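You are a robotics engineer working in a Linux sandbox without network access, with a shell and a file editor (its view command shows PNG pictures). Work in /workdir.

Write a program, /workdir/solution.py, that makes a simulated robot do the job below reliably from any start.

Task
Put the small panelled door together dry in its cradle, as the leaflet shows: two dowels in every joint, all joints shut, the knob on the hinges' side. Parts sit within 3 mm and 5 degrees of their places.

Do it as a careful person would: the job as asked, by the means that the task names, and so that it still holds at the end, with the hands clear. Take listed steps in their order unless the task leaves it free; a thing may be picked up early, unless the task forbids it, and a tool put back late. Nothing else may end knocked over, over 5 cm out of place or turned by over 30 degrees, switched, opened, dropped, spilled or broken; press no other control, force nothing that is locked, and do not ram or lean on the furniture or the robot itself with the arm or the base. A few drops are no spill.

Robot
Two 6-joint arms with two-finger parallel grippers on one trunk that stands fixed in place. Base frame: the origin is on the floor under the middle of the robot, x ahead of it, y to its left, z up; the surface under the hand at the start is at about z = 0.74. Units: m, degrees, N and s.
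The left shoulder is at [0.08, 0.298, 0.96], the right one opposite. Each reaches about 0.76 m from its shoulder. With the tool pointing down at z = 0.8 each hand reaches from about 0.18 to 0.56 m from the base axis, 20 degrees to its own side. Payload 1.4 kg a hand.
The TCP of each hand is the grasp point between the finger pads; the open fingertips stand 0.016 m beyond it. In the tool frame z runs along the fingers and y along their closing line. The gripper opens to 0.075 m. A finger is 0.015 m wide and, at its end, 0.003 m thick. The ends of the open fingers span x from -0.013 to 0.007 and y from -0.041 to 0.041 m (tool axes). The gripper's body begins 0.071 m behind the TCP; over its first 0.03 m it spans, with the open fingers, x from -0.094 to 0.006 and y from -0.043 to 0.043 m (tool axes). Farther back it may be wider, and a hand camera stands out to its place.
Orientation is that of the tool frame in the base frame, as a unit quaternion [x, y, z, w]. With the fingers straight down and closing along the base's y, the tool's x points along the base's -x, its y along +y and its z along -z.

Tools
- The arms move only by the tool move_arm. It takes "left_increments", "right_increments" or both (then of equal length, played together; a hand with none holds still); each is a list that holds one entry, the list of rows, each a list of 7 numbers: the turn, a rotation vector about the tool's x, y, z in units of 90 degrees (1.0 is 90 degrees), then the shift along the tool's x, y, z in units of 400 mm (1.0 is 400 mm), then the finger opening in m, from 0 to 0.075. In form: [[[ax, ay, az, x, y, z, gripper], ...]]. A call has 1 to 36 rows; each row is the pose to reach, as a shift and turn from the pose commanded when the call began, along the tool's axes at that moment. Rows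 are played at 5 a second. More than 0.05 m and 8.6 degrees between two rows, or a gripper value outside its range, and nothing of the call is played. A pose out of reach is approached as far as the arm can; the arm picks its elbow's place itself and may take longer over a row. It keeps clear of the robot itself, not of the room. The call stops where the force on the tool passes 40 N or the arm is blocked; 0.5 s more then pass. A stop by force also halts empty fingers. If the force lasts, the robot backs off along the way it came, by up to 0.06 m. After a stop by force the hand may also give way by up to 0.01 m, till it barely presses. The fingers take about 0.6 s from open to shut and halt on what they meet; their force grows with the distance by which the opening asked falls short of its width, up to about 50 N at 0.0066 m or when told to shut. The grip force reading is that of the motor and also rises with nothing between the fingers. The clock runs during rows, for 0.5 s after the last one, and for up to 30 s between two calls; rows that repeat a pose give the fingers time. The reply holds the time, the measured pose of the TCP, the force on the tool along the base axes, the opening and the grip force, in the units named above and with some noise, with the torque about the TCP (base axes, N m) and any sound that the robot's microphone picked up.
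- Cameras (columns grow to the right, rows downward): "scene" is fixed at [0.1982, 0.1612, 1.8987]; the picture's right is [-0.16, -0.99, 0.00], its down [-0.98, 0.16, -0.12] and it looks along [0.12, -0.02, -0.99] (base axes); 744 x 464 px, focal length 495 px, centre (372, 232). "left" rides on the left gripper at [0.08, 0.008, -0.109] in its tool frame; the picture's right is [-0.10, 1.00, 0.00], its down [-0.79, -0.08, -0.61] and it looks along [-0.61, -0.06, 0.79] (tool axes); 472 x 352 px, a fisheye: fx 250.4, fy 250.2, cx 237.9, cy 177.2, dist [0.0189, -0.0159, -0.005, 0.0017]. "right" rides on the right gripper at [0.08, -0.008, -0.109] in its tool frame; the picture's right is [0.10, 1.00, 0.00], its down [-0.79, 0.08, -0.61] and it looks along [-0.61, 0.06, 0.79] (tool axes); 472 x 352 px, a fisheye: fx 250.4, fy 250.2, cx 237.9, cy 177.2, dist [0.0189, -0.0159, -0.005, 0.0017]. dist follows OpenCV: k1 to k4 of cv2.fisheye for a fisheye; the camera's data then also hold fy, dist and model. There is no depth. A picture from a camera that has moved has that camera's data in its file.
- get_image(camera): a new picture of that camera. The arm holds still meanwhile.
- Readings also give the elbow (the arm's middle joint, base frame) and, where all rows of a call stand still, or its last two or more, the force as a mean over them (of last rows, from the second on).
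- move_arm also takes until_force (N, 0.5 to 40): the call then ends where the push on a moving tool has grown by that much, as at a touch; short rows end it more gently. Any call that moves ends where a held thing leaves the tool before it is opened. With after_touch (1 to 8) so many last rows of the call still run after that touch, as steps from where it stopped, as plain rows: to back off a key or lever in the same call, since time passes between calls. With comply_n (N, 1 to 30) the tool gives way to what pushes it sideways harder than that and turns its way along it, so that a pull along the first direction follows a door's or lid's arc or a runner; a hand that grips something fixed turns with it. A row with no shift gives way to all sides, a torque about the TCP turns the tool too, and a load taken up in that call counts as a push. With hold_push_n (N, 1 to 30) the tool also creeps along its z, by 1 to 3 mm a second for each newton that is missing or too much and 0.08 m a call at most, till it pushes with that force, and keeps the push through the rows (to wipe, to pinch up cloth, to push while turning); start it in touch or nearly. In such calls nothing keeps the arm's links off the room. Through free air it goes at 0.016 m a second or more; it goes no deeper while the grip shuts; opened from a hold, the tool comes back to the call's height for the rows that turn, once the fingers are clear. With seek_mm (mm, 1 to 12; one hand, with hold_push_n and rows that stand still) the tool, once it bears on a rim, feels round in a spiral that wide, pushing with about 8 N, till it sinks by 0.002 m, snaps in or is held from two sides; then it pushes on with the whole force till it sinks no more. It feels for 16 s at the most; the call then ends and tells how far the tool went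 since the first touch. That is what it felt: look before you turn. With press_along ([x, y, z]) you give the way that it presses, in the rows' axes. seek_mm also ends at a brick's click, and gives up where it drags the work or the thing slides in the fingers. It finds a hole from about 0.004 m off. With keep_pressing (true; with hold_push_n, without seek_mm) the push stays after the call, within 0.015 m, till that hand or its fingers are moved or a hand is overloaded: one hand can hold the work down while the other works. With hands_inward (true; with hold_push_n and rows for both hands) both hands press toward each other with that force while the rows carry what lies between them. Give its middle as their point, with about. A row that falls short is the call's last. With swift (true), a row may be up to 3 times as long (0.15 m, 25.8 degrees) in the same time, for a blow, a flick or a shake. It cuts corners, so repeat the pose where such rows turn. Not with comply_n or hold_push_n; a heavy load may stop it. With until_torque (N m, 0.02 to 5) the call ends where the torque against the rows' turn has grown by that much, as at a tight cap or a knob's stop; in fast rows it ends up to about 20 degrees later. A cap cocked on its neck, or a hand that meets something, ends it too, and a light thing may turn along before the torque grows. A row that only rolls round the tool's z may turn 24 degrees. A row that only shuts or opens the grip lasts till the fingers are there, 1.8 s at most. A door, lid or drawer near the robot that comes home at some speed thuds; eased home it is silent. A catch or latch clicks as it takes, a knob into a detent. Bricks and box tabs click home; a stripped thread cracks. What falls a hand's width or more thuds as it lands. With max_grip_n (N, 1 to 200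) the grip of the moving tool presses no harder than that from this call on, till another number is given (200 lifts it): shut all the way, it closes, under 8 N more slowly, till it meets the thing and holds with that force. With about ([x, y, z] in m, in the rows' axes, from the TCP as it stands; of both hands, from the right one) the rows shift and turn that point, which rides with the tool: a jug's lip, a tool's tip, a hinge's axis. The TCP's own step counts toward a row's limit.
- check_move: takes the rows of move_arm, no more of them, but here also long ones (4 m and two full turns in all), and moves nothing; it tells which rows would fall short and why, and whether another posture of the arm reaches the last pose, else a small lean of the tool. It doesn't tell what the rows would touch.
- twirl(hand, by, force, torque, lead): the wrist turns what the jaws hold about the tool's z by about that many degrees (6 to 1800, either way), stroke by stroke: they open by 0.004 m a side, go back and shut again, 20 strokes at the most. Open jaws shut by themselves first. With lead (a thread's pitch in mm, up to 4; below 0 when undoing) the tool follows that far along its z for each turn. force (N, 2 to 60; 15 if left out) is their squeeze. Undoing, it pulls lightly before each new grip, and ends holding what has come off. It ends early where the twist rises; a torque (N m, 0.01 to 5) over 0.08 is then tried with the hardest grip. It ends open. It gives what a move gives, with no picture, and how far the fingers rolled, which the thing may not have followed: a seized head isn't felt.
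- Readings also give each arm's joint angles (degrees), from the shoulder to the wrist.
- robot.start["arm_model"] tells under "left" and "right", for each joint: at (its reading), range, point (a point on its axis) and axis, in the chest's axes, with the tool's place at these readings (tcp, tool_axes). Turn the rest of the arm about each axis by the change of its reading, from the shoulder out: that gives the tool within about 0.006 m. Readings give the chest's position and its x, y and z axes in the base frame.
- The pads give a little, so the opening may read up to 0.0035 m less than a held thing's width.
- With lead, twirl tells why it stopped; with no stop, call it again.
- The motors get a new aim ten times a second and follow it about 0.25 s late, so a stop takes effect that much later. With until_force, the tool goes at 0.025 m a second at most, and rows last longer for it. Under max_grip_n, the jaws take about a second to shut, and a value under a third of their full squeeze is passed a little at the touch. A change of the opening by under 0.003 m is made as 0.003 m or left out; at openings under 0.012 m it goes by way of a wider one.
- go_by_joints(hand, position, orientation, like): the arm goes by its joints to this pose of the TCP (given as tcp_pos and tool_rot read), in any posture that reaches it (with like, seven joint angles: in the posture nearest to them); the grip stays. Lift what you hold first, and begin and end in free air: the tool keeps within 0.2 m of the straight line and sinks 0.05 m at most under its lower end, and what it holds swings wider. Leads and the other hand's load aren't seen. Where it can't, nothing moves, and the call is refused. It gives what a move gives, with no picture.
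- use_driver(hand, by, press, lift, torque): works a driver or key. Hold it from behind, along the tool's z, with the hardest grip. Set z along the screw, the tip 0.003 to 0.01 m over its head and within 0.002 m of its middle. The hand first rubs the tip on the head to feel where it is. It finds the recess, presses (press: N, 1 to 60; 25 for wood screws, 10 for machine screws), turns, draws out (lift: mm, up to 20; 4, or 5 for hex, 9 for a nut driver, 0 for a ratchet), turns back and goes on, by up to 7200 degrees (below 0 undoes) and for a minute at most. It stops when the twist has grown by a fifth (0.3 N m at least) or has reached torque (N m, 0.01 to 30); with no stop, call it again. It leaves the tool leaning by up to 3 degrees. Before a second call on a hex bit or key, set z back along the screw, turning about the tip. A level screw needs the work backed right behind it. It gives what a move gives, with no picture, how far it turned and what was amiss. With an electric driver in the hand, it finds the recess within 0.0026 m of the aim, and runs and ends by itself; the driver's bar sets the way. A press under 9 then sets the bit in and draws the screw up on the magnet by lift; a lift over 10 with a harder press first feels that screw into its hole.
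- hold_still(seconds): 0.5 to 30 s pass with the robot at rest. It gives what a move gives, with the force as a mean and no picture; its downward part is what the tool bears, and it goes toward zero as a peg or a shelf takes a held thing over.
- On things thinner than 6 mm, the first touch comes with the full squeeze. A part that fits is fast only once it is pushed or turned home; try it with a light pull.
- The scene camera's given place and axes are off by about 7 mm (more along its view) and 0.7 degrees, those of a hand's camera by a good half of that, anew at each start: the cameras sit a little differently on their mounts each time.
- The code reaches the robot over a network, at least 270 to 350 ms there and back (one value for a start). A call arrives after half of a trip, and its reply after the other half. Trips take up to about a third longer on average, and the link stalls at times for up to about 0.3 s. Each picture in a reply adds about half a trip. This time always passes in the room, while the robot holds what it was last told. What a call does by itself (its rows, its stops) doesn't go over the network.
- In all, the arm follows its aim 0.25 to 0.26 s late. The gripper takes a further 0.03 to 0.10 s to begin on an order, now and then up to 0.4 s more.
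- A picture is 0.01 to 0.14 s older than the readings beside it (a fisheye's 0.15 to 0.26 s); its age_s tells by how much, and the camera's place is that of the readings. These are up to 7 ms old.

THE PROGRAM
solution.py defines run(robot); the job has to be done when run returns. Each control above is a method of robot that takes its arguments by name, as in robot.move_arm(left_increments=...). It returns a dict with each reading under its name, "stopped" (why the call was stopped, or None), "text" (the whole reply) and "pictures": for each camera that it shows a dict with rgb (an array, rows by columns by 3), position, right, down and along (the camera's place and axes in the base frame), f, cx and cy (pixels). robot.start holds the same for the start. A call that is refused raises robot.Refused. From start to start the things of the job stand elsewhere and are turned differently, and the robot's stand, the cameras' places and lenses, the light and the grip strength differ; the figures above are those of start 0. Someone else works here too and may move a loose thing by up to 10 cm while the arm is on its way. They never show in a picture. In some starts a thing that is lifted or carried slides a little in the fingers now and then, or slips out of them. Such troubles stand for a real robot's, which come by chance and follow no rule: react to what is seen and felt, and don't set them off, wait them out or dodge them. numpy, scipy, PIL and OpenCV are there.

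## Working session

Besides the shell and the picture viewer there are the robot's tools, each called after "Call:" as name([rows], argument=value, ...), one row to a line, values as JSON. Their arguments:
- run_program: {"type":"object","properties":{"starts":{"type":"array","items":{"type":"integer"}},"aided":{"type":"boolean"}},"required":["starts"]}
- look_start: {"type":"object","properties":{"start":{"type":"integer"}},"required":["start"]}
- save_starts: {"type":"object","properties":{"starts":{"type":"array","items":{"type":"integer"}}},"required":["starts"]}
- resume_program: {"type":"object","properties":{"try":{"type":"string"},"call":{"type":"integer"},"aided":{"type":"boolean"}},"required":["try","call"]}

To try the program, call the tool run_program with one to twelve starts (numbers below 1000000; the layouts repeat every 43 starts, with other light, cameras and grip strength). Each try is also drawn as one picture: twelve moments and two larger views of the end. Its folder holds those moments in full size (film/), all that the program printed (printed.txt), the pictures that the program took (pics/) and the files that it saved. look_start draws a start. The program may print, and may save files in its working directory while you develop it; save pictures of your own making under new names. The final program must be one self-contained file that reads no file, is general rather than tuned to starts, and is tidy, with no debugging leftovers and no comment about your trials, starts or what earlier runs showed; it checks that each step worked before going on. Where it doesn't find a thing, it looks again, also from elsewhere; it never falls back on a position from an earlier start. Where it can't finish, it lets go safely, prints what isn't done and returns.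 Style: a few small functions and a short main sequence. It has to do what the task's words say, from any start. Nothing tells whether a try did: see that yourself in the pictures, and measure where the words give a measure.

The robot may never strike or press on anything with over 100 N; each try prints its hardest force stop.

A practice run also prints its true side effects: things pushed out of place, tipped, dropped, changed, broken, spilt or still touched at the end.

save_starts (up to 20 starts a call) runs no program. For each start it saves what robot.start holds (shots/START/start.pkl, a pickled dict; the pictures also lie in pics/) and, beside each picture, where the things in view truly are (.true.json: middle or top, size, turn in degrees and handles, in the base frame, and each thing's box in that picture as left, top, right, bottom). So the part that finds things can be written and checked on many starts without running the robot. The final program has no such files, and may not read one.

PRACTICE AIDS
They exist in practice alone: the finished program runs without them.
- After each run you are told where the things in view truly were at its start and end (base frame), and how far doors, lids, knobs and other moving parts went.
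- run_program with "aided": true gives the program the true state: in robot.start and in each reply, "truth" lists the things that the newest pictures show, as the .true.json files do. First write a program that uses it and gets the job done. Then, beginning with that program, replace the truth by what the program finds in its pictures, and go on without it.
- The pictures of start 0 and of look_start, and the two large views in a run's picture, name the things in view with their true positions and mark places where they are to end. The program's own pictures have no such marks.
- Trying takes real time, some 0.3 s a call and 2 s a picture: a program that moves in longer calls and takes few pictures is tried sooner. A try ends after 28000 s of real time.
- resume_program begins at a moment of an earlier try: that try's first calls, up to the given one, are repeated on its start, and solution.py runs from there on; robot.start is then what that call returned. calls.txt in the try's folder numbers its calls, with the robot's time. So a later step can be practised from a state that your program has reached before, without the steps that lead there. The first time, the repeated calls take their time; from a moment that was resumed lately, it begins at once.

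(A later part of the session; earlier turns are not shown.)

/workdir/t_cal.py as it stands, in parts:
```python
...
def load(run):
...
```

Call:
run_program(starts=[42645,19972,51950,85519,9694,70439,12537,48131,76587,66710,28340,5114], aided=false)

```text
start 42645: the program ran to its end; ended at 1799 s after 952 calls; force stops 0; side effects: none; picture: runs/047_start42645/film.png
truly, at the start (base frame, m): knob stile middle [0.386, -0.221, 0.762], turned -93.0 degrees; end rail middle [0.382, 0.356, 0.795], turned -42.0 degrees; twin-grooved rail middle [0.664, 0.016, 0.795], turned -53.0 degrees; end rail middle [0.603, 0.371, 0.795], turned -161.0 degrees; plywood door panel middle [0.37, 0.209, 0.806], turned -102.0 degrees; plywood door panel middle [0.345, 0.092, 0.806], turned -102.0 degrees; fluted dowel middle [0.467, -0.454, 0.76], turned -56.0 degrees; fluted dowel middle [0.482, -0.202, 0.745], turned -89.0 degrees; fluted dowel middle [0.473, -0.037, 0.76], turned 152.0 degrees; fluted dowel middle [0.502, -0.349, 0.76], turned 66.0 degrees; fluted dowel middle [0.648, -0.585, 0.76], turned -171.0 degrees; fluted dowel middle [0.493, -0.312, 0.76], turned -46.0 degrees; fluted dowel middle [0.312, -0.069, 0.76], turned -135.0 degrees; fluted dowel middle [0.355, -0.523, 0.76], turned 148.0 degrees; fluted dowel middle [0.67, -0.492, 0.76], turned 120.0 degrees; fluted dowel middle [0.416, -0.453, 0.76], turned 70.0 degrees
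truly, at the end (base frame, m): knob stile middle [0.535, -0.081, 0.917], turned -90.0 degrees; end rail middle [0.545, 0.044, 0.84], turned -90.0 degrees; twin-grooved rail middle [0.545, -0.081, 0.84], turned -90.0 degrees; end rail middle [0.545, -0.205, 0.84], turned 90.0 degrees; plywood door panel middle [0.546, -0.019, 0.839], turned 90.0 degrees; plywood door panel middle [0.545, -0.144, 0.839], turned -90.0 degrees; fluted dowel middle [0.546, -0.092, 0.894], turned -1.0 degrees; fluted dowel middle [0.545, -0.217, 0.894], turned 73.0 degrees; fluted dowel middle [0.546, -0.195, 0.894], turned 13.0 degrees; fluted dowel middle [0.546, 0.055, 0.894], turned -106.0 degrees; fluted dowel middle [0.546, 0.033, 0.894], turned -122.0 degrees; fluted dowel middle [0.546, -0.069, 0.894], turned 149.0 degrees
The door is together.

start 19972: the program ran to its end; ended at 1716 s after 916 calls; force stops 0; side effects: none; picture: runs/047_start19972/film.png
truly, at the start (base frame, m): knob stile middle [0.184, -0.033, 0.762], turned -89.0 degrees; end rail middle [0.5, 0.581, 0.795], turned 73.0 degrees; twin-grooved rail middle [0.258, 0.12, 0.795], turned 141.0 degrees; end rail middle [0.419, 0.397, 0.795], turned -77.0 degrees; plywood door panel middle [0.258, 0.471, 0.806], turned -97.0 degrees; plywood door panel middle [0.243, 0.352, 0.806], turned -97.0 degrees; fluted dowel middle [0.296, 0.027, 0.76], turned -119.0 degrees; fluted dowel middle [0.233, -0.162, 0.76], turned -123.0 degrees; fluted dowel middle [0.289, -0.085, 0.76], turned 143.0 degrees; fluted dowel middle [0.204, -0.28, 0.76], turned 11.0 degrees; fluted dowel middle [0.291, -0.303, 0.76], turned -105.0 degrees; fluted dowel middle [0.246, -0.082, 0.76], turned 62.0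 degrees; fluted dowel middle [0.29, -0.162, 0.76], turned 6.0 degrees; fluted dowel middle [0.24, -0.255, 0.76], turned 76.0 degrees; fluted dowel middle [0.3, -0.115, 0.76], turned 128.0 degrees; fluted dowel middle [0.487, -0.15, 0.76], turned 135.0 degrees
truly, at the end (base frame, m): knob stile middle [0.383, 0.12, 0.917], turned -90.0 degrees; end rail middle [0.394, -0.005, 0.84], turned 90.0 degrees; twin-grooved rail middle [0.394, 0.12, 0.84], turned -90.0 degrees; end rail middle [0.394, 0.245, 0.84], turned -90.0 degrees; plywood door panel middle [0.395, 0.057, 0.839], turned 90.0 degrees; plywood door panel middle [0.394, 0.182, 0.839], turned 90.0 degrees; slotted block middle [0.25, 0.411, 0.754], turned -97.0 degrees; wide top board middle [0.217, -0.777, 0.764], turned -90.0 degrees; shelf board middle [0.335, -0.8, 0.763], turned -90.0 degrees
The door is together.

start 51950: the program ran to its end; ended at 1655 s after 841 calls; force stops 0; side effects: none; picture: runs/047_start51950/film.png
truly, at the start (base frame, m): knob stile middle [0.235, -0.067, 0.762], turned -83.0 degrees; end rail middle [0.602, 0.28, 0.795], turned -29.0 degrees; twin-grooved rail middle [0.248, 0.518, 0.795], turned -178.0 degrees; end rail middle [0.29, 0.399, 0.795], turned 77.0 degrees; plywood door panel middle [0.393, 0.535, 0.806], turned -79.0 degrees; plywood door panel middle [0.415, 0.417, 0.806], turned -79.0 degrees; fluted dowel middle [0.538, -0.219, 0.76], turned 90.0 degrees; fluted dowel middle [0.399, -0.105, 0.76], turned 99.0 degrees; fluted dowel middle [0.355, 0.068, 0.76], turned 19.0 degrees; fluted dowel middle [0.349, -0.197, 0.76], turned -1.0 degrees; fluted dowel middle [0.543, -0.358, 0.76], turned 160.0 degrees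; fluted dowel middle [0.542, -0.01, 0.76], turned 121.0 degrees; fluted dowel middle [0.52, 0.035, 0.76], turned 39.0 degrees; fluted dowel middle [0.368, 0.136, 0.76], turned -174.0 degrees; fluted dowel middle [0.57, -0.071, 0.76], turned 175.0 degrees; fluted dowel middle [0.404, -0.267, 0.76], turned -135.0 degrees
truly, at the end (base frame, m): knob stile middle [0.434, 0.12, 0.917], turned -90.0 degrees; end rail middle [0.444, 0.245, 0.84], turned -90.0 degrees; twin-grooved rail middle [0.445, 0.12, 0.84], turned 90.0 degrees; end rail middle [0.445, -0.005, 0.84], turned 90.0 degrees; plywood door panel middle [0.445, 0.057, 0.839], turned 90.0 degrees; plywood door panel middle [0.445, 0.183, 0.839], turned 90.0 degrees; slotted block middle [0.403, 0.475, 0.754], turned -80.0 degrees; wide top board middle [0.267, -0.777, 0.764], turned -90.0 degrees
The door is together.

start 85519: the program ran to its end; ended at 1707 s after 844 calls; force stops 0; side effects: none; picture: runs/047_start85519/film.png
truly, at the start (base frame, m): knob stile middle [0.208, -0.189, 0.762], turned -85.0 degrees; end rail middle [0.277, 0.126, 0.795], turned 132.0 degrees; twin-grooved rail middle [0.46, 0.512, 0.795], turned 48.0 degrees; end rail middle [0.525, 0.197, 0.795], turned -75.0 degrees; plywood door panel middle [0.217, 0.396, 0.806], turned -68.0 degrees; plywood door panel middle [0.263, 0.284, 0.806], turned -68.0 degrees; fluted dowel middle [0.268, -0.277, 0.76], turned -49.0 degrees; fluted dowel middle [0.216, 0.049, 0.76], turned -84.0 degrees; fluted dowel middle [0.282, -0.048, 0.76], turned -4.0 degrees; fluted dowel middle [0.296, -0.231, 0.76], turned 20.0 degrees; fluted dowel middle [0.427, 0.003, 0.766], turned 3.0 degrees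; fluted dowel middle [0.309, -0.146, 0.76], turned -89.0 degrees; fluted dowel middle [0.487, -0.052, 0.76], turned -154.0 degrees; fluted dowel middle [0.209, -0.011, 0.76], turned 116.0 degrees; fluted dowel middle [0.268, -0.367, 0.76], turned 63.0 degrees; fluted dowel middle [0.463, -0.02, 0.76], turned -146.0 degrees
truly, at the end (base frame, m): knob stile middle [0.383, 0.071, 0.917], turned -90.0 degrees; end rail middle [0.394, -0.054, 0.84], turned 90.0 degrees; twin-grooved rail middle [0.394, 0.071, 0.84], turned 90.0 degrees; end rail middle [0.394, 0.195, 0.84], turned -90.0 degrees; plywood door panel middle [0.395, 0.133, 0.839], turned 90.0 degrees; plywood door panel middle [0.394, 0.008, 0.839], turned -90.0 degrees; slotted block middle [0.24, 0.34, 0.754], turned -68.0 degrees; dowel holder middle [0.415, -0.255, 0.751], turned -90.0 degrees
The door is together.

start 9694: the program ran to its end; ended at 1798 s after 929 calls; force stops 0; side effects: none; picture: runs/047_start9694/film.png
truly, at the start (base frame, m): knob stile middle [0.204, -0.232, 0.762], turned -81.0 degrees; end rail middle [0.228, 0.231, 0.795], turned -160.0 degrees; twin-grooved rail middle [0.574, 0.037, 0.795], turned -53.0 degrees; end rail middle [0.568, 0.298, 0.795], turned -49.0 degrees; plywood door panel middle [0.341, 0.428, 0.806], turned -57.0 degrees; plywood door panel middle [0.407, 0.328, 0.806], turned -57.0 degrees; fluted dowel middle [0.507, -0.03, 0.76], turned 101.0 degrees; fluted dowel middle [0.277, -0.058, 0.76], turned 111.0 degrees; fluted dowel middle [0.471, -0.013, 0.76], turned -170.0 degrees; fluted dowel middle [0.463, -0.084, 0.76], turned -115.0 degrees; fluted dowel middle [0.316, -0.314, 0.76], turned -24.0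 degrees; fluted dowel middle [0.488, -0.273, 0.76], turned 76.0 degrees; fluted dowel middle [0.405, -0.464, 0.76], turned -163.0 degrees; fluted dowel middle [0.496, 0.035, 0.76], turned -172.0 degrees; fluted dowel middle [0.453, -0.168, 0.76], turned -155.0 degrees; fluted dowel middle [0.526, -0.214, 0.76], turned 86.0 degrees
truly, at the end (base frame, m): knob stile middle [0.383, 0.019, 0.917], turned -90.0 degrees; end rail middle [0.394, 0.144, 0.84], turned -90.0 degrees; twin-grooved rail middle [0.394, 0.019, 0.84], turned -90.0 degrees; end rail middle [0.394, -0.106, 0.84], turned 90.0 degrees; plywood door panel middle [0.394, 0.082, 0.839], turned -90.0 degrees; plywood door panel middle [0.394, -0.043, 0.839], turned -90.0 degrees; slotted block middle [0.373, 0.378, 0.754], turned -57.0 degrees; dowel holder middle [0.415, -0.305, 0.751], turned -90.0 degrees
The door is together.

start 70439: the program ran to its end; ended at 1686 s after 908 calls; force stops 0; side effects: none; picture: runs/047_start70439/film.png
truly, at the start (base frame, m): knob stile middle [0.302, 0.092, 0.762], turned 99.0 degrees; end rail middle [0.271, 0.335, 0.795], turned -100.0 degrees; twin-grooved rail middle [0.561, 0.52, 0.795], turned -115.0 degrees; end rail middle [0.272, 0.418, 0.795], turned -81.0 degrees; plywood door panel middle [0.34, 0.509, 0.806], turned -85.0 degrees; plywood door panel middle [0.35, 0.389, 0.806], turned -85.0 degrees; fluted dowel middle [0.599, -0.112, 0.76], turned -93.0 degrees; fluted dowel middle [0.601, 0.116, 0.76], turned -130.0 degrees; fluted dowel middle [0.45, 0.114, 0.76], turned -143.0 degrees; fluted dowel middle [0.636, -0.149, 0.76], turned 115.0 degrees; fluted dowel middle [0.552, -0.305, 0.76], turned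 101.0 degrees; fluted dowel middle [0.327, -0.186, 0.76], turned -40.0 degrees; fluted dowel middle [0.442, 0.169, 0.76], turned 108.0 degrees; fluted dowel middle [0.403, 0.204, 0.76], turned -12.0 degrees; fluted dowel middle [0.392, -0.215, 0.76], turned -153.0 degrees; fluted dowel middle [0.402, 0.042, 0.76], turned 49.0 degrees
truly, at the end (base frame, m): knob stile middle [0.483, 0.172, 0.918], turned -90.0 degrees; end rail middle [0.494, 0.296, 0.84], turned -90.0 degrees; twin-grooved rail middle [0.494, 0.171, 0.84], turned -90.0 degrees; end rail middle [0.494, 0.046, 0.84], turned 90.0 degrees; plywood door panel middle [0.494, 0.234, 0.839], turned 90.0 degrees; plywood door panel middle [0.494, 0.109, 0.839], turned 90.0 degrees; slotted block middle [0.344, 0.449, 0.754], turned -86.0 degrees; wide top board middle [0.317, -0.727, 0.764], turned -90.0 degrees; narrow top board middle [0.317, -0.831, 0.764], turned -90.0 degrees
The door is together.

start 12537: the program ran to its end; ended at 1509 s after 820 calls; force stops 0; side effects: none; picture: runs/047_start12537/film.png
truly, at the start (base frame, m): knob stile middle [0.299, -0.092, 0.762], turned -83.0 degrees; end rail middle [0.286, 0.124, 0.795], turned 133.0 degrees; twin-grooved rail middle [0.618, 0.467, 0.795], turned 19.0 degrees; end rail middle [0.422, 0.485, 0.795], turned 34.0 degrees; plywood door panel middle [0.276, 0.399, 0.806], turned -95.0 degrees; plywood door panel middle [0.266, 0.28, 0.806], turned -95.0 degrees; fluted dowel middle [0.346, -0.379, 0.76], turned -133.0 degrees; fluted dowel middle [0.366, 0.01, 0.76], turned 149.0 degrees; fluted dowel middle [0.37, -0.074, 0.76], turned 27.0 degrees; fluted dowel middle [0.547, -0.321, 0.76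], turned -75.0 degrees; fluted dowel middle [0.543, -0.104, 0.76], turned 131.0 degrees; fluted dowel middle [0.471, -0.415, 0.76], turned 133.0 degrees; fluted dowel middle [0.338, -0.33, 0.76], turned -62.0 degrees; fluted dowel middle [0.55, -0.373, 0.76], turned -79.0 degrees; fluted dowel middle [0.546, -0.239, 0.76], turned -150.0 degrees; fluted dowel middle [0.518, 0.005, 0.76], turned -59.0 degrees
truly, at the end (base frame, m): knob stile middle [0.434, 0.07, 0.917], turned -90.0 degrees; end rail middle [0.445, -0.055, 0.84], turned 90.0 degrees; twin-grooved rail middle [0.445, 0.069, 0.84], turned -90.0 degrees; end rail middle [0.444, 0.195, 0.84], turned -90.0 degrees; plywood door panel middle [0.445, 0.007, 0.839], turned 90.0 degrees; plywood door panel middle [0.445, 0.132, 0.839], turned -90.0 degrees; slotted block middle [0.271, 0.34, 0.754], turned -95.0 degrees; wide top board middle [0.267, -0.827, 0.764], turned -90.0 degrees
The door is together.

start 48131: the program ran to its end; ended at 2325 s after 1142 calls; force stops 0; side effects: none; picture: runs/047_start48131/film.png
truly, at the start (base frame, m): knob stile middle [0.331, -0.254, 0.762], turned 87.0 degrees; end rail middle [0.615, 0.428, 0.795], turned -2.0 degrees; twin-grooved rail middle [0.51, 0.285, 0.795], turned -154.0 degrees; end rail middle [0.52, 0.474, 0.795], turned -53.0 degrees; plywood door panel middle [0.349, 0.337, 0.806], turned -91.0 degrees; plywood door panel middle [0.348, 0.217, 0.806], turned -91.0 degrees; fluted dowel middle [0.616, -0.375, 0.76], turned -104.0 degrees; fluted dowel middle [0.417, 0.097, 0.76], turned -64.0 degrees; fluted dowel middle [0.341, 0.095, 0.76], turned 166.0 degrees; fluted dowel middle [0.383, -0.219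, 0.76], turned 64.0 degrees; fluted dowel middle [0.439, -0.23, 0.76], turned -143.0 degrees; fluted dowel middle [0.592, -0.403, 0.76], turned 80.0 degrees; fluted dowel middle [0.618, -0.326, 0.76], turned -17.0 degrees; fluted dowel middle [0.422, -0.076, 0.76], turned -55.0 degrees; fluted dowel middle [0.569, -0.028, 0.76], turned -111.0 degrees; fluted dowel middle [0.655, 0.024, 0.76], turned -56.0 degrees
truly, at the end (base frame, m): knob stile middle [0.483, 0.069, 0.918], turned -90.0 degrees; end rail middle [0.494, 0.194, 0.84], turned -90.0 degrees; twin-grooved rail middle [0.494, 0.069, 0.84], turned -90.0 degrees; end rail middle [0.494, -0.056, 0.84], turned 90.0 degrees; plywood door panel middle [0.494, 0.007, 0.839], turned -90.0 degrees; plywood door panel middle [0.494, 0.132, 0.839], turned -90.0 degrees; slotted block middle [0.348, 0.277, 0.754], turned -91.0 degrees
Trouble: the left arm strays from its way.
Trouble: the left arm strays from its way.
The door is together.

start 76587: the program ran to its end; ended at 1618 s after 882 calls; force stops 0; side effects: none; picture: runs/047_start76587/film.png
truly, at the start (base frame, m): knob stile middle [0.313, 0.108, 0.762], turned -86.0 degrees; end rail middle [0.387, 0.251, 0.795], turned -101.0 degrees; twin-grooved rail middle [0.552, 0.494, 0.795], turned -149.0 degrees; end rail middle [0.275, 0.512, 0.795], turned 44.0 degrees; plywood door panel middle [0.356, 0.488, 0.806], turned -92.0 degrees; plywood door panel middle [0.352, 0.368, 0.806], turned -92.0 degrees; fluted dowel middle [0.354, -0.116, 0.76], turned 115.0 degrees; fluted dowel middle [0.634, 0.096, 0.76], turned 27.0 degrees; fluted dowel middle [0.372, 0.041, 0.76], turned -107.0 degrees; fluted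 dowel middle [0.31, -0.218, 0.76], turned 168.0 degrees; fluted dowel middle [0.375, -0.025, 0.76], turned 88.0 degrees; fluted dowel middle [0.489, -0.066, 0.76], turned 128.0 degrees; fluted dowel middle [0.212, 0.076, 0.76], turned 106.0 degrees; fluted dowel middle [0.42, -0.393, 0.76], turned 146.0 degrees; fluted dowel middle [0.57, 0.102, 0.76], turned -10.0 degrees; fluted dowel middle [0.378, -0.058, 0.76], turned 149.0 degrees
truly, at the end (base frame, m): knob stile middle [0.433, 0.119, 0.917], turned -90.0 degrees; end rail middle [0.444, 0.244, 0.84], turned -90.0 degrees; twin-grooved rail middle [0.445, 0.119, 0.84], turned 91.0 degrees; end rail middle [0.444, -0.006, 0.84], turned 90.0 degrees; plywood door panel middle [0.445, 0.056, 0.839], turned 90.0 degrees; plywood door panel middle [0.445, 0.181, 0.839], turned 90.0 degrees; slotted block middle [0.354, 0.428, 0.754], turned -92.0 degrees; wide top board middle [0.267, -0.777, 0.764], turned -90.0 degrees
The door is together.

start 66710: the program ran to its end; ended at 2090 s after 1057 calls; force stops 0; side effects: none; picture: runs/047_start66710/film.png
truly, at the start (base frame, m): knob stile middle [0.254, -0.091, 0.762], turned -83.0 degrees; end rail middle [0.251, 0.42, 0.795], turned 49.0 degrees; twin-grooved rail middle [0.484, 0.092, 0.795], turned 93.0 degrees; end rail middle [0.601, 0.115, 0.795], turned -166.0 degrees; plywood door panel middle [0.342, 0.448, 0.806], turned -93.0 degrees; plywood door panel middle [0.336, 0.328, 0.806], turned -93.0 degrees; fluted dowel middle [0.484, 0.027, 0.76], turned 22.0 degrees; fluted dowel middle [0.181, -0.284, 0.76], turned -32.0 degrees; fluted dowel middle [0.326, -0.278, 0.76], turned -49.0 degrees; fluted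 dowel middle [0.327, -0.118, 0.76], turned 57.0 degrees; fluted dowel middle [0.549, -0.004, 0.76], turned 1.0 degrees; fluted dowel middle [0.318, -0.026, 0.76], turned -146.0 degrees; fluted dowel middle [0.289, -0.387, 0.76], turned 90.0 degrees; fluted dowel middle [0.542, -0.11, 0.76], turned -77.0 degrees; fluted dowel middle [0.419, -0.426, 0.76], turned -82.0 degrees; fluted dowel middle [0.47, -0.047, 0.76], turned 145.0 degrees
truly, at the end (base frame, m): knob stile middle [0.383, 0.069, 0.918], turned -90.0 degrees; end rail middle [0.394, 0.194, 0.84], turned -90.0 degrees; twin-grooved rail middle [0.394, 0.069, 0.84], turned 90.0 degrees; end rail middle [0.394, -0.056, 0.84], turned 90.0 degrees; plywood door panel middle [0.394, 0.007, 0.839], turned 90.0 degrees; plywood door panel middle [0.394, 0.132, 0.839], turned 90.0 degrees; slotted block middle [0.339, 0.388, 0.754], turned -93.0 degrees; dowel holder middle [0.415, -0.255, 0.751], turned -90.0 degrees
Trouble: the fingers have landed on something.
Trouble: the knob stile has slipped from the fingers.
The door is together.

start 28340: the program ran to its end; ended at 2591 s after 1177 calls; force stops 0; side effects: none; picture: runs/047_start28340/film.png
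truly, at the start (base frame, m): knob stile middle [0.464, -0.348, 0.762], turned 90.0 degrees; end rail middle [0.387, 0.203, 0.795], turned -126.0 degrees; twin-grooved rail middle [0.734, 0.209, 0.795], turned 97.0 degrees; end rail middle [0.342, 0.426, 0.795], turned -70.0 degrees; plywood door panel middle [0.509, 0.44, 0.806], turned -115.0 degrees; plywood door panel middle [0.458, 0.331, 0.806], turned -115.0 degrees; fluted dowel middle [0.468, 0.114, 0.76], turned 88.0 degrees; fluted dowel middle [0.387, 0.054, 0.76], turned -69.0 degrees; fluted dowel middle [0.666, -0.416, 0.76], turned -170.0 degrees; fluted dowel middle [0.441, -0.115, 0.76], turned 161.0 degrees; fluted dowel middle [0.684, 0.019, 0.76], turned 98.0 degrees; fluted dowel middle [0.347, -0.044, 0.76], turned 126.0 degrees; fluted dowel middle [0.483, -0.153, 0.76], turned 109.0 degrees; fluted dowel middle [0.631, -0.426, 0.76], turned -46.0 degrees; fluted dowel middle [0.543, -0.346, 0.769], turned 34.0 degrees; fluted dowel middle [0.39, -0.004, 0.76], turned 4.0 degrees
truly, at the end (base frame, m): knob stile middle [0.464, -0.348, 0.762], turned 90.0 degrees; end rail middle [0.545, 0.194, 0.84], turned -90.0 degrees; twin-grooved rail middle [0.544, 0.069, 0.84], turned 90.0 degrees; end rail middle [0.545, -0.055, 0.84], turned 90.0 degrees; plywood door panel middle [0.507, 0.442, 0.806], turned -115.0 degrees; plywood door panel middle [0.445, 0.305, 0.819], turned -118.0 degrees; fluted dowel middle [0.387, 0.054, 0.76], turned -69.0 degrees; fluted dowel middle [0.441, -0.115, 0.76], turned 161.0 degrees; fluted dowel middle [0.335, 0.125, 0.76], turned 101.0 degrees; fluted dowel middle [0.347, -0.044, 0.76], turned 126.0 degrees; fluted dowel middle [0.483, -0.153,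 0.76], turned 109.0 degrees; fluted dowel middle [0.631, -0.426, 0.76], turned -46.0 degrees; slotted block middle [0.481, 0.388, 0.754], turned -115.0 degrees
Trouble: the door does not show as it should.
Trouble: the door does not show as it should.
Trouble: the panel does not go in.
Trouble: a panel is missing.
Trouble: a panel is missing.
Trouble: a panel is missing.
Trouble: a panel is missing.
Not done: panel, panel, dowel, dowel, dowel, dowel, dowel, dowel, knob stile.

start 5114: the program ran to its end; ended at 2297 s after 1068 calls; force stops 0; side effects: none; picture: runs/047_start5114/film.png
truly, at the start (base frame, m): knob stile middle [0.342, -0.262, 0.762], turned -96.0 degrees; end rail middle [0.515, 0.194, 0.795], turned 32.0 degrees; twin-grooved rail middle [0.439, 0.258, 0.795], turned 77.0 degrees; end rail middle [0.618, -0.038, 0.795], turned 178.0 degrees; plywood door panel middle [0.35, 0.34, 0.806], turned -107.0 degrees; plywood door panel middle [0.315, 0.225, 0.806], turned -107.0 degrees; fluted dowel middle [0.568, -0.129, 0.76], turned 144.0 degrees; fluted dowel middle [0.63, -0.511, 0.76], turned -135.0 degrees; fluted dowel middle [0.627, -0.275, 0.76], turned 97.0 degrees; fluted dowel middle [0.465, -0.121, 0.766], turned -100.0 degrees; fluted dowel middle [0.549, -0.537, 0.76], turned -143.0 degrees; fluted dowel middle [0.568, -0.505, 0.76], turned -94.0 degrees; fluted dowel middle [0.279, -0.371, 0.76], turned -1.0 degrees; fluted dowel middle [0.426, -0.085, 0.76], turned -86.0 degrees; fluted dowel middle [0.408, -0.031, 0.76], turned 106.0 degrees; fluted dowel middle [0.361, -0.049, 0.76], turned -149.0 degrees
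truly, at the end (base frame, m): knob stile middle [0.342, -0.262, 0.762], turned -96.0 degrees; end rail middle [0.494, -0.155, 0.84], turned 90.0 degrees; twin-grooved rail middle [0.495, -0.029, 0.84], turned 91.0 degrees; end rail middle [0.495, 0.095, 0.84], turned -90.0 degrees; plywood door panel middle [0.351, 0.342, 0.806], turned -107.0 degrees; plywood door panel middle [0.316, 0.225, 0.816], turned -107.0 degrees; fluted dowel middle [0.63, -0.511, 0.76], turned -135.0 degrees; fluted dowel middle [0.627, -0.275, 0.76], turned 97.0 degrees; fluted dowel middle [0.549, -0.537, 0.76], turned -143.0 degrees; fluted dowel middle [0.568, -0.505, 0.76], turned -94.0 degrees; fluted dowel middle [0.361, -0.049, 0.76], turned -149.0 degrees; fluted dowel middle [0.392, -0.073, 0.76], turned -15.0 degrees; slotted block middle [0.334, 0.284, 0.754], turned -107.0 degrees
Trouble: the middle rail has slipped from the fingers.
Trouble: the panel does not go in.
Trouble: a panel is missing.
Trouble: a panel is missing.
Trouble: a panel is missing.
Trouble: a panel is missing.
Not done: panel, panel, dowel, dowel, dowel, dowel, dowel, dowel, knob stile.
```

```bash
cd /workdir
ls runs/047_start5114 runs/047_start5114/pics | head -20; ls runs/047_start5114/pics | wc -l; cat runs/047_start5114/pics/$(ls runs/047_start5114/pics | grep json | sed -n 50p); cat runs/047_start5114/printed.txt | head -20; grep -v -E "move_arm$|get_image$" runs/047_start5114/calls.txt
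```

```text
runs/047_start5114:
calls.txt
film
film.png
pics
printed.txt
solution.py

runs/047_start5114/pics:
000_left.json
000_left.png
000_right.json
000_right.png
000_scene.json
000_scene.png
006_left.json
006_left.png
010_left.json
010_left.png
013_left.json
470
{"position": [0.4036, 0.3602, 1.0678], "right": [0.9678, 0.1813, -0.1749], "down": [0.2317, -0.9129, 0.3358], "along": [-0.0988, -0.3655, -0.9256], "f": 250.4, "cx": 237.9, "cy": 177.2, "fy": 250.2, "dist": [0.0189, -0.0159, -0.005, 0.0017], "model": "fisheye", "age_s": 0.187}Trouble: the middle rail has slipped from the fingers.
Trouble: the panel does not go in.
Trouble: a panel is missing.
Trouble: a panel is missing.
Trouble: a panel is missing.
Trouble: a panel is missing.
Not done: panel, panel, dowel, dowel, dowel, dowel, dowel, dowel, knob stile.
1 1.4 s go_by_joints
2 3.4 s go_by_joints
366 710.6 s go_by_joints
368 715.6 s go_by_joints
369 716.7 s go_by_joints
703 1306.6 s go_by_joints
706 1317.0 s go_by_joints
707 1318.0 s go_by_joints
797 1531.4 s go_by_joints
798 1532.5 s go_by_joints
886 1767.2 s go_by_joints
887 1768.2 s go_by_joints
978 2022.7 s go_by_joints
979 2023.8 s go_by_joints
```

View /workdir/runs/047_start5114/film.png

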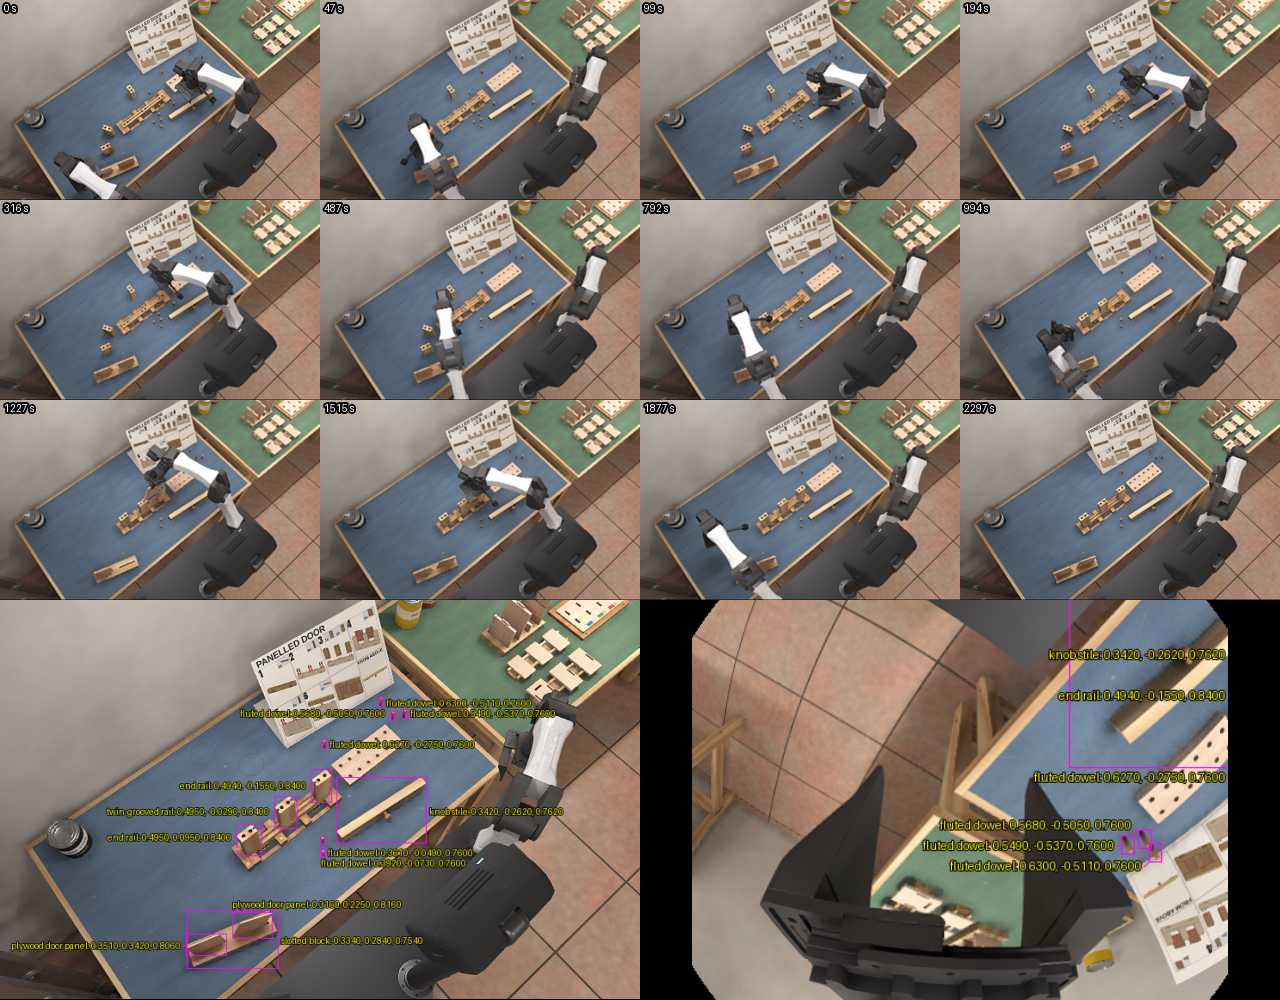

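```bash
cd /workdir && cat > t80.py <<'E'
import sys,glob,json,numpy as np
run,a,b=sys.argv[1],int(sys.argv[2]),int(sys.argv[3])
T={int(l.split()[0]):(float(l.split()[1]),l.split()[-1]) for l in open(f'runs/{run}/calls.txt') if l[0].isdigit()}
last=a
for f in sorted(glob.glob(f'runs/{run}/pics/*.json'),key=lambda f:int(f.split('/')[-1].split('_')[0])):
    n=int(f.split('/')[-1].split('_')[0])
    if a<=n<=b:
        j=json.load(open(f)); print(n,f.split('_')[-1][:1],'+%d'%(n-last),T[n][0],np.round(np.array(j['position'])*1000,1),np.round(j['along'],2)); last=n
E
python t80.py 047_start5114 530 712
```

```text
543 l +13 1088.7 [454.1 311.9 888.3] [ 0.45 -0.87  0.2 ]
556 l +13 1108.8 [453.7 311.4 810.3] [ 0.45 -0.87  0.2 ]
560 l +4 1113.5 [ 288.9 -108.2  967.9] [ 0.98 -0.07  0.19]
563 l +3 1116.3 [ 356.5 -149.6  898. ] [ 0.98 -0.07  0.18]
567 l +4 1121.7 [ 361.  -147.1  888.8] [ 0.98 -0.06  0.19]
586 r +19 1147.0 [ 344.5 -114.1 1028.5] [ 0.78  0.09 -0.62]
590 r +4 1152.4 [ 341.5   21.  1024.3] [ 0.81  0.13 -0.57]
593 r +3 1156.2 [292.3  98.4 950.1] [ 0.18  0.92 -0.35]
595 r +2 1158.8 [292.2  98.4 950.2] [ 0.18  0.92 -0.35]
606 r +11 1174.4 [289.7 102.5 888.7] [ 0.19  0.93 -0.32]
610 r +4 1178.5 [ 428.4 -231.1 1045.3] [-0.06  0.97 -0.22]
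613 r +3 1182.6 [ 497.1 -235.  1033.1] [-0.05  0.99 -0.14]
618 r +5 1189.0 [ 498.3 -235.1 1016.7] [-0.05  0.99 -0.14]
633 r +15 1209.5 [ 428.  -234.3 1034.9] [-0.06  0.99 -0.14]
636 r +3 1213.6 [ 496.2 -234.3 1032.5] [-0.06  0.99 -0.14]
641 r +5 1221.4 [ 499.1 -236.6 1017. ] [-0.06  0.99 -0.14]
658 r +17 1243.4 [ 427.3 -233.6 1034.1] [-0.05  0.99 -0.14]
661 r +3 1247.3 [ 494.2 -232.4 1038.8] [-0.04  0.99 -0.16]
666 r +5 1253.2 [ 497.3 -235.1 1024.6] [-0.04  0.99 -0.16]
681 r +15 1276.0 [ 429.3 -233.3 1040.7] [-0.08  0.98 -0.16]
684 r +3 1280.2 [ 498.5 -233.2 1039.6] [-0.08  0.98 -0.16]
689 r +5 1287.2 [ 501.9 -233.8 1026.5] [-0.08  0.98 -0.16]
698 r +9 1299.4 [ 429.9 -235.1 1041.6] [-0.06  0.99 -0.16]
701 r +3 1303.7 [ 497.6 -234.6 1032.7] [-0.06  0.99 -0.14]
707 r +6 1318.0 [ 499.3 -234.4 1020.5] [-0.06  0.99 -0.13]
```

```bash
cd /workdir && grep -v -E "move_arm$|get_image$" runs/047_start28340/calls.txt | tr '\n' ' '; python t80.py 047_start28340 500 815; cat mont.py | head -20
```

```text
1 1.4 s go_by_joints 2 3.4 s go_by_joints 224 453.6 s go_by_joints 310 610.3 s go_by_joints 311 611.3 s go_by_joints 394 800.5 s go_by_joints 395 801.5 s go_by_joints 837 1604.3 s go_by_joints 838 1605.3 s go_by_joints 925 1839.5 s go_by_joints 926 1840.5 s go_by_joints 1007 2071.9 s go_by_joints 1008 2072.9 s go_by_joints 1089 2313.9 s go_by_joints 1090 2314.9 s go_by_joints 500 r +0 1053.4 [ 335.8 -135.6 1049.5] [ 0.58 -0.25 -0.78]
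503 r +3 1057.4 [ 239.  -325.9 1069.7] [ 0.21  0.08 -0.97]
506 r +3 1074.0 [ 392.4 -293.6 1043. ] [ 0.73 -0.35 -0.58]
509 r +3 1077.3 [ 410.1 -232.2 1069.1] [ 0.45 -0.28 -0.85]
512 r +3 1081.4 [ 461.4 -174.2 1046. ] [ 0.11 -0.65 -0.75]
515 r +3 1085.7 [ 391.4 -260.2 1040.3] [ 0.5  -0.52 -0.7 ]
521 l +6 1094.8 [398.9  19.7 932.3] [ 0.81 -0.07 -0.58]
526 l +5 1103.8 [403.  149.1 942.2] [ 0.76 -0.04 -0.65]
531 r +5 1109.5 [ 619.8 -113.4  822.5] [0.43 0.88 0.18]
540 r +9 1125.2 [ 617.1 -108.7  771.3] [0.43 0.89 0.17]
543 r +3 1143.2 [266.8 -42.2 921.9] [0.42 0.89 0.17]
560 l +17 1169.7 [609.1 203.8 892.3] [0.99 0.06 0.15]
573 l +13 1185.9 [605.6 200.1 802.8] [0.99 0.06 0.14]
576 l +3 1189.7 [339.2  94.  939.2] [ 0.99 -0.07  0.11]
580 l +4 1207.5 [412.4  86.3 892.9] [ 0.99 -0.06  0.14]
585 l +5 1219.6 [414.7  83.3 873.3] [ 0.99 -0.05  0.16]
603 l +18 1247.4 [296.6 287.3 946.7] [ 0.67 -0.57 -0.48]
613 l +10 1260.0 [295.5 286.8 894. ] [ 0.66 -0.58 -0.47]
616 l +3 1270.0 [ 428.5  205.  1049.1] [ 0.89 -0.06 -0.46]
619 l +3 1277.9 [425.  206.6 980.5] [ 0.88 -0.06 -0.47]
624 l +5 1284.9 [424.9 205.4 961.1] [ 0.88 -0.06 -0.46]
641 l +17 1309.4 [240.2 387.7 975.2] [ 0.72  0.21 -0.67]
651 l +10 1332.0 [241.9 389.7 924.1] [ 0.72  0.2  -0.67]
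654 l +3 1345.9 [ 286.3  122.5 1075.1] [-0.09 -0.75 -0.65]
675 r +21 1377.0 [ 338.9 -121.   945.8] [-0.05  0.93 -0.37]
685 r +10 1397.0 [ 335.8 -116.5  891. ] [-0.06  0.93 -0.36]
688 r +3 1399.9 [ 415.3  -67.1 1040.8] [ 0.92  0.09 -0.38]
692 r +4 1405.3 [418.5 -65.  977.9] [ 0.91  0.07 -0.41]
696 r +4 1410.4 [414.8 -61.2 963.7] [ 0.92  0.07 -0.4 ]
713 l +17 1431.2 [ 393.3   23.4 1008. ] [ 0.86 -0.1  -0.49]
718 l +5 1438.8 [ 403.9  148.7 1026.1] [ 0.74 -0.03 -0.67]
722 l +4 1442.2 [ 468.4  307.3 1033.3] [-0.09  0.1  -0.99]
724 l +2 1445.7 [ 468.4  307.3 1033.2] [-0.09  0.1  -0.99]
733 l +9 1455.8 [474.6 302.3 984.7] [-0.13  0.13 -0.98]
737 l +4 1460.8 [ 468.7    4.2 1154.9] [ 0.06  0.1  -0.99]
740 l +3 1464.5 [ 515.9   15.9 1151. ] [ 0.15  0.03 -0.99]
745 l +5 1471.5 [ 524.9   14.9 1138.2] [ 0.15  0.04 -0.99]
761 l +16 1490.8 [ 470.7    2.4 1152.8] [ 0.04  0.1  -0.99]
763 l +2 1493.3 [ 470.     2.2 1156.3] [ 0.05  0.1  -0.99]
766 l +3 1498.4 [ 515.8   15.3 1152. ] [ 0.16  0.04 -0.99]
771 l +5 1504.1 [ 525.    10.7 1130.4] [ 0.14  0.05 -0.99]
778 l +7 1511.7 [ 464.     3.1 1156.4] [ 0.06  0.1  -0.99]
780 l +2 1514.5 [ 464.2    3.1 1160.1] [ 0.07  0.1  -0.99]
783 l +3 1519.2 [ 516.8   15.9 1154.5] [ 0.16  0.04 -0.99]
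788 l +5 1524.3 [ 524.    13.9 1138.2] [ 0.16  0.04 -0.99]
802 l +14 1541.6 [ 464.6    3.2 1159.7] [ 0.07  0.1  -0.99]
804 l +2 1544.1 [ 466.8    2.1 1161.1] [ 0.08  0.1  -0.99]
807 l +3 1557.2 [ 513.2   14.8 1150.5] [ 0.16  0.05 -0.99]
812 l +5 1564.8 [ 523.9   10.7 1135.3] [ 0.14  0.06 -0.99]
import sys, cv2, numpy as np
# mont.py out cols scale files...
a=sys.argv; cols=int(a[2]); s=float(a[3])
ims=[]
for f in a[4:]:
    im=cv2.imread(f)
    im=cv2.resize(im,None,fx=s,fy=s,interpolation=cv2.INTER_CUBIC if s>=1 else cv2.INTER_AREA)
    cv2.putText(im,f.split('/')[-1][:-4],(5,14),0,0.5,(0,255,255),1); ims.append(im)
H=max(i.shape[0] for i in ims); W=max(i.shape[1] for i in ims)
ims=[cv2.copyMakeBorder(i,0,H-i.shape[0],0,W-i.shape[1],0) for i in ims]
while len(ims)%cols: ims.append(ims[0]*0)
cv2.imwrite(a[1],np.vstack([np.hstack(ims[i:i+cols]) for i in range(0,len(ims),cols)]))
```

```bash
cd /workdir && cat > t80.py <<'E'
import sys,glob,json,numpy as np
def pics(run):
    calls=[(int(l.split()[0]),float(l.split()[1])) for l in open(f'runs/{run}/calls.txt') if l.strip().endswith('get_image')]
    fs=[f for f in sorted(glob.glob(f'runs/{run}/pics/*.json'),key=lambda f:int(f.split('/')[-1].split('_')[0])) if '/000_' not in f]
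    return calls,fs
if __name__=='__main__':
    run,a,b=sys.argv[1],int(sys.argv[2]),int(sys.argv[3])
    calls,fs=pics(run); print(len(calls),len(fs)); last=a
    for (n,t),f in zip(calls,fs):
        if a<=n<=b:
            j=json.load(open(f)); print(n,f.split('/')[-1][:-5],'+%d'%(n-last),t,np.round(np.array(j['position'])*1000,1),np.round(j['along'],2)); last=n
E
python t80.py 047_start5114 515 712; python t80.py 047_start28340 770 842
```

```text
232 232
532 586_right +17 1068.0 [ 344.5 -114.1 1028.5] [ 0.78  0.09 -0.62]
536 590_right +4 1073.2 [ 341.5   21.  1024.3] [ 0.81  0.13 -0.57]
539 593_right +3 1083.7 [292.3  98.4 950.1] [ 0.18  0.92 -0.35]
541 595_right +2 1085.3 [292.2  98.4 950.2] [ 0.18  0.92 -0.35]
552 606_right +11 1099.8 [289.7 102.5 888.7] [ 0.19  0.93 -0.32]
555 610_right +3 1106.6 [ 428.4 -231.1 1045.3] [-0.06  0.97 -0.22]
558 613_right +3 1110.5 [ 497.1 -235.  1033.1] [-0.05  0.99 -0.14]
563 618_right +5 1116.3 [ 498.3 -235.1 1016.7] [-0.05  0.99 -0.14]
578 633_right +15 1137.2 [ 428.  -234.3 1034.9] [-0.06  0.99 -0.14]
581 636_right +3 1141.1 [ 496.2 -234.3 1032.5] [-0.06  0.99 -0.14]
586 641_right +5 1147.0 [ 499.1 -236.6 1017. ] [-0.06  0.99 -0.14]
602 658_right +16 1168.8 [ 427.3 -233.6 1034.1] [-0.05  0.99 -0.14]
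605 661_right +3 1172.7 [ 494.2 -232.4 1038.8] [-0.04  0.99 -0.16]
610 666_right +5 1178.5 [ 497.3 -235.1 1024.6] [-0.04  0.99 -0.16]
625 681_right +15 1199.4 [ 429.3 -233.3 1040.7] [-0.08  0.98 -0.16]
628 684_right +3 1203.3 [ 498.5 -233.2 1039.6] [-0.08  0.98 -0.16]
633 689_right +5 1209.5 [ 501.9 -233.8 1026.5] [-0.08  0.98 -0.16]
642 698_right +9 1221.7 [ 429.9 -235.1 1041.6] [-0.06  0.99 -0.16]
645 701_right +3 1225.6 [ 497.6 -234.6 1032.7] [-0.06  0.99 -0.14]
650 707_right +5 1231.5 [ 499.3 -234.4 1020.5] [-0.06  0.99 -0.13]
659 716_right +9 1243.7 [ 427.4 -233.7 1035.3] [-0.06  0.99 -0.13]
662 719_right +3 1247.6 [ 495.5 -232.1 1035.1] [-0.06  0.99 -0.14]
667 724_right +5 1253.5 [ 498.3 -235.4 1021.1] [-0.06  0.99 -0.14]
710 768_left +43 1324.0 [ 245.9  110.1 1064.1] [ 0.36 -0.17 -0.92]
261 261
770 829_left +0 1501.9 [ 467.3    3.4 1163.3] [ 0.08  0.1  -0.99]
773 832_left +3 1505.7 [ 513.4   18.9 1162.8] [ 0.2   0.02 -0.98]
778 837_left +5 1511.7 [ 524.1   13.  1138.1] [ 0.15  0.03 -0.99]
786 845_left +8 1522.7 [ 468.1    4.5 1152.4] [ 0.04  0.1  -0.99]
788 847_left +2 1524.3 [ 467.9    4.6 1155.1] [ 0.05  0.09 -0.99]
791 850_left +3 1528.0 [ 516.7   18.2 1152.9] [ 0.15  0.03 -0.99]
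796 855_left +5 1533.8 [ 523.    13.6 1136.8] [ 0.14  0.03 -0.99]
841 901_left +45 1610.8 [ 287.2  177.6 1066.9] [ 0.36 -0.21 -0.91]
```

```bash
cd /workdir && R=runs/047_start5114/pics; python mont.py v/a.png 3 1.0 $R/593_right.png $R/595_right.png $R/606_right.png $R/610_right.png $R/618_right.png $R/641_right.png $R/666_right.png $R/707_right.png $R/724_right.png; R=runs/047_start28340/pics;  python mont.py v/b.png 3 1.0 $R/722_left.png $R/733_left.png $R/737_left.png $R/745_left.png $R/763_left.png $R/771_left.png $R/788_left.png $R/812_left.png $R/855_left.png
```

```text
(no output)
```

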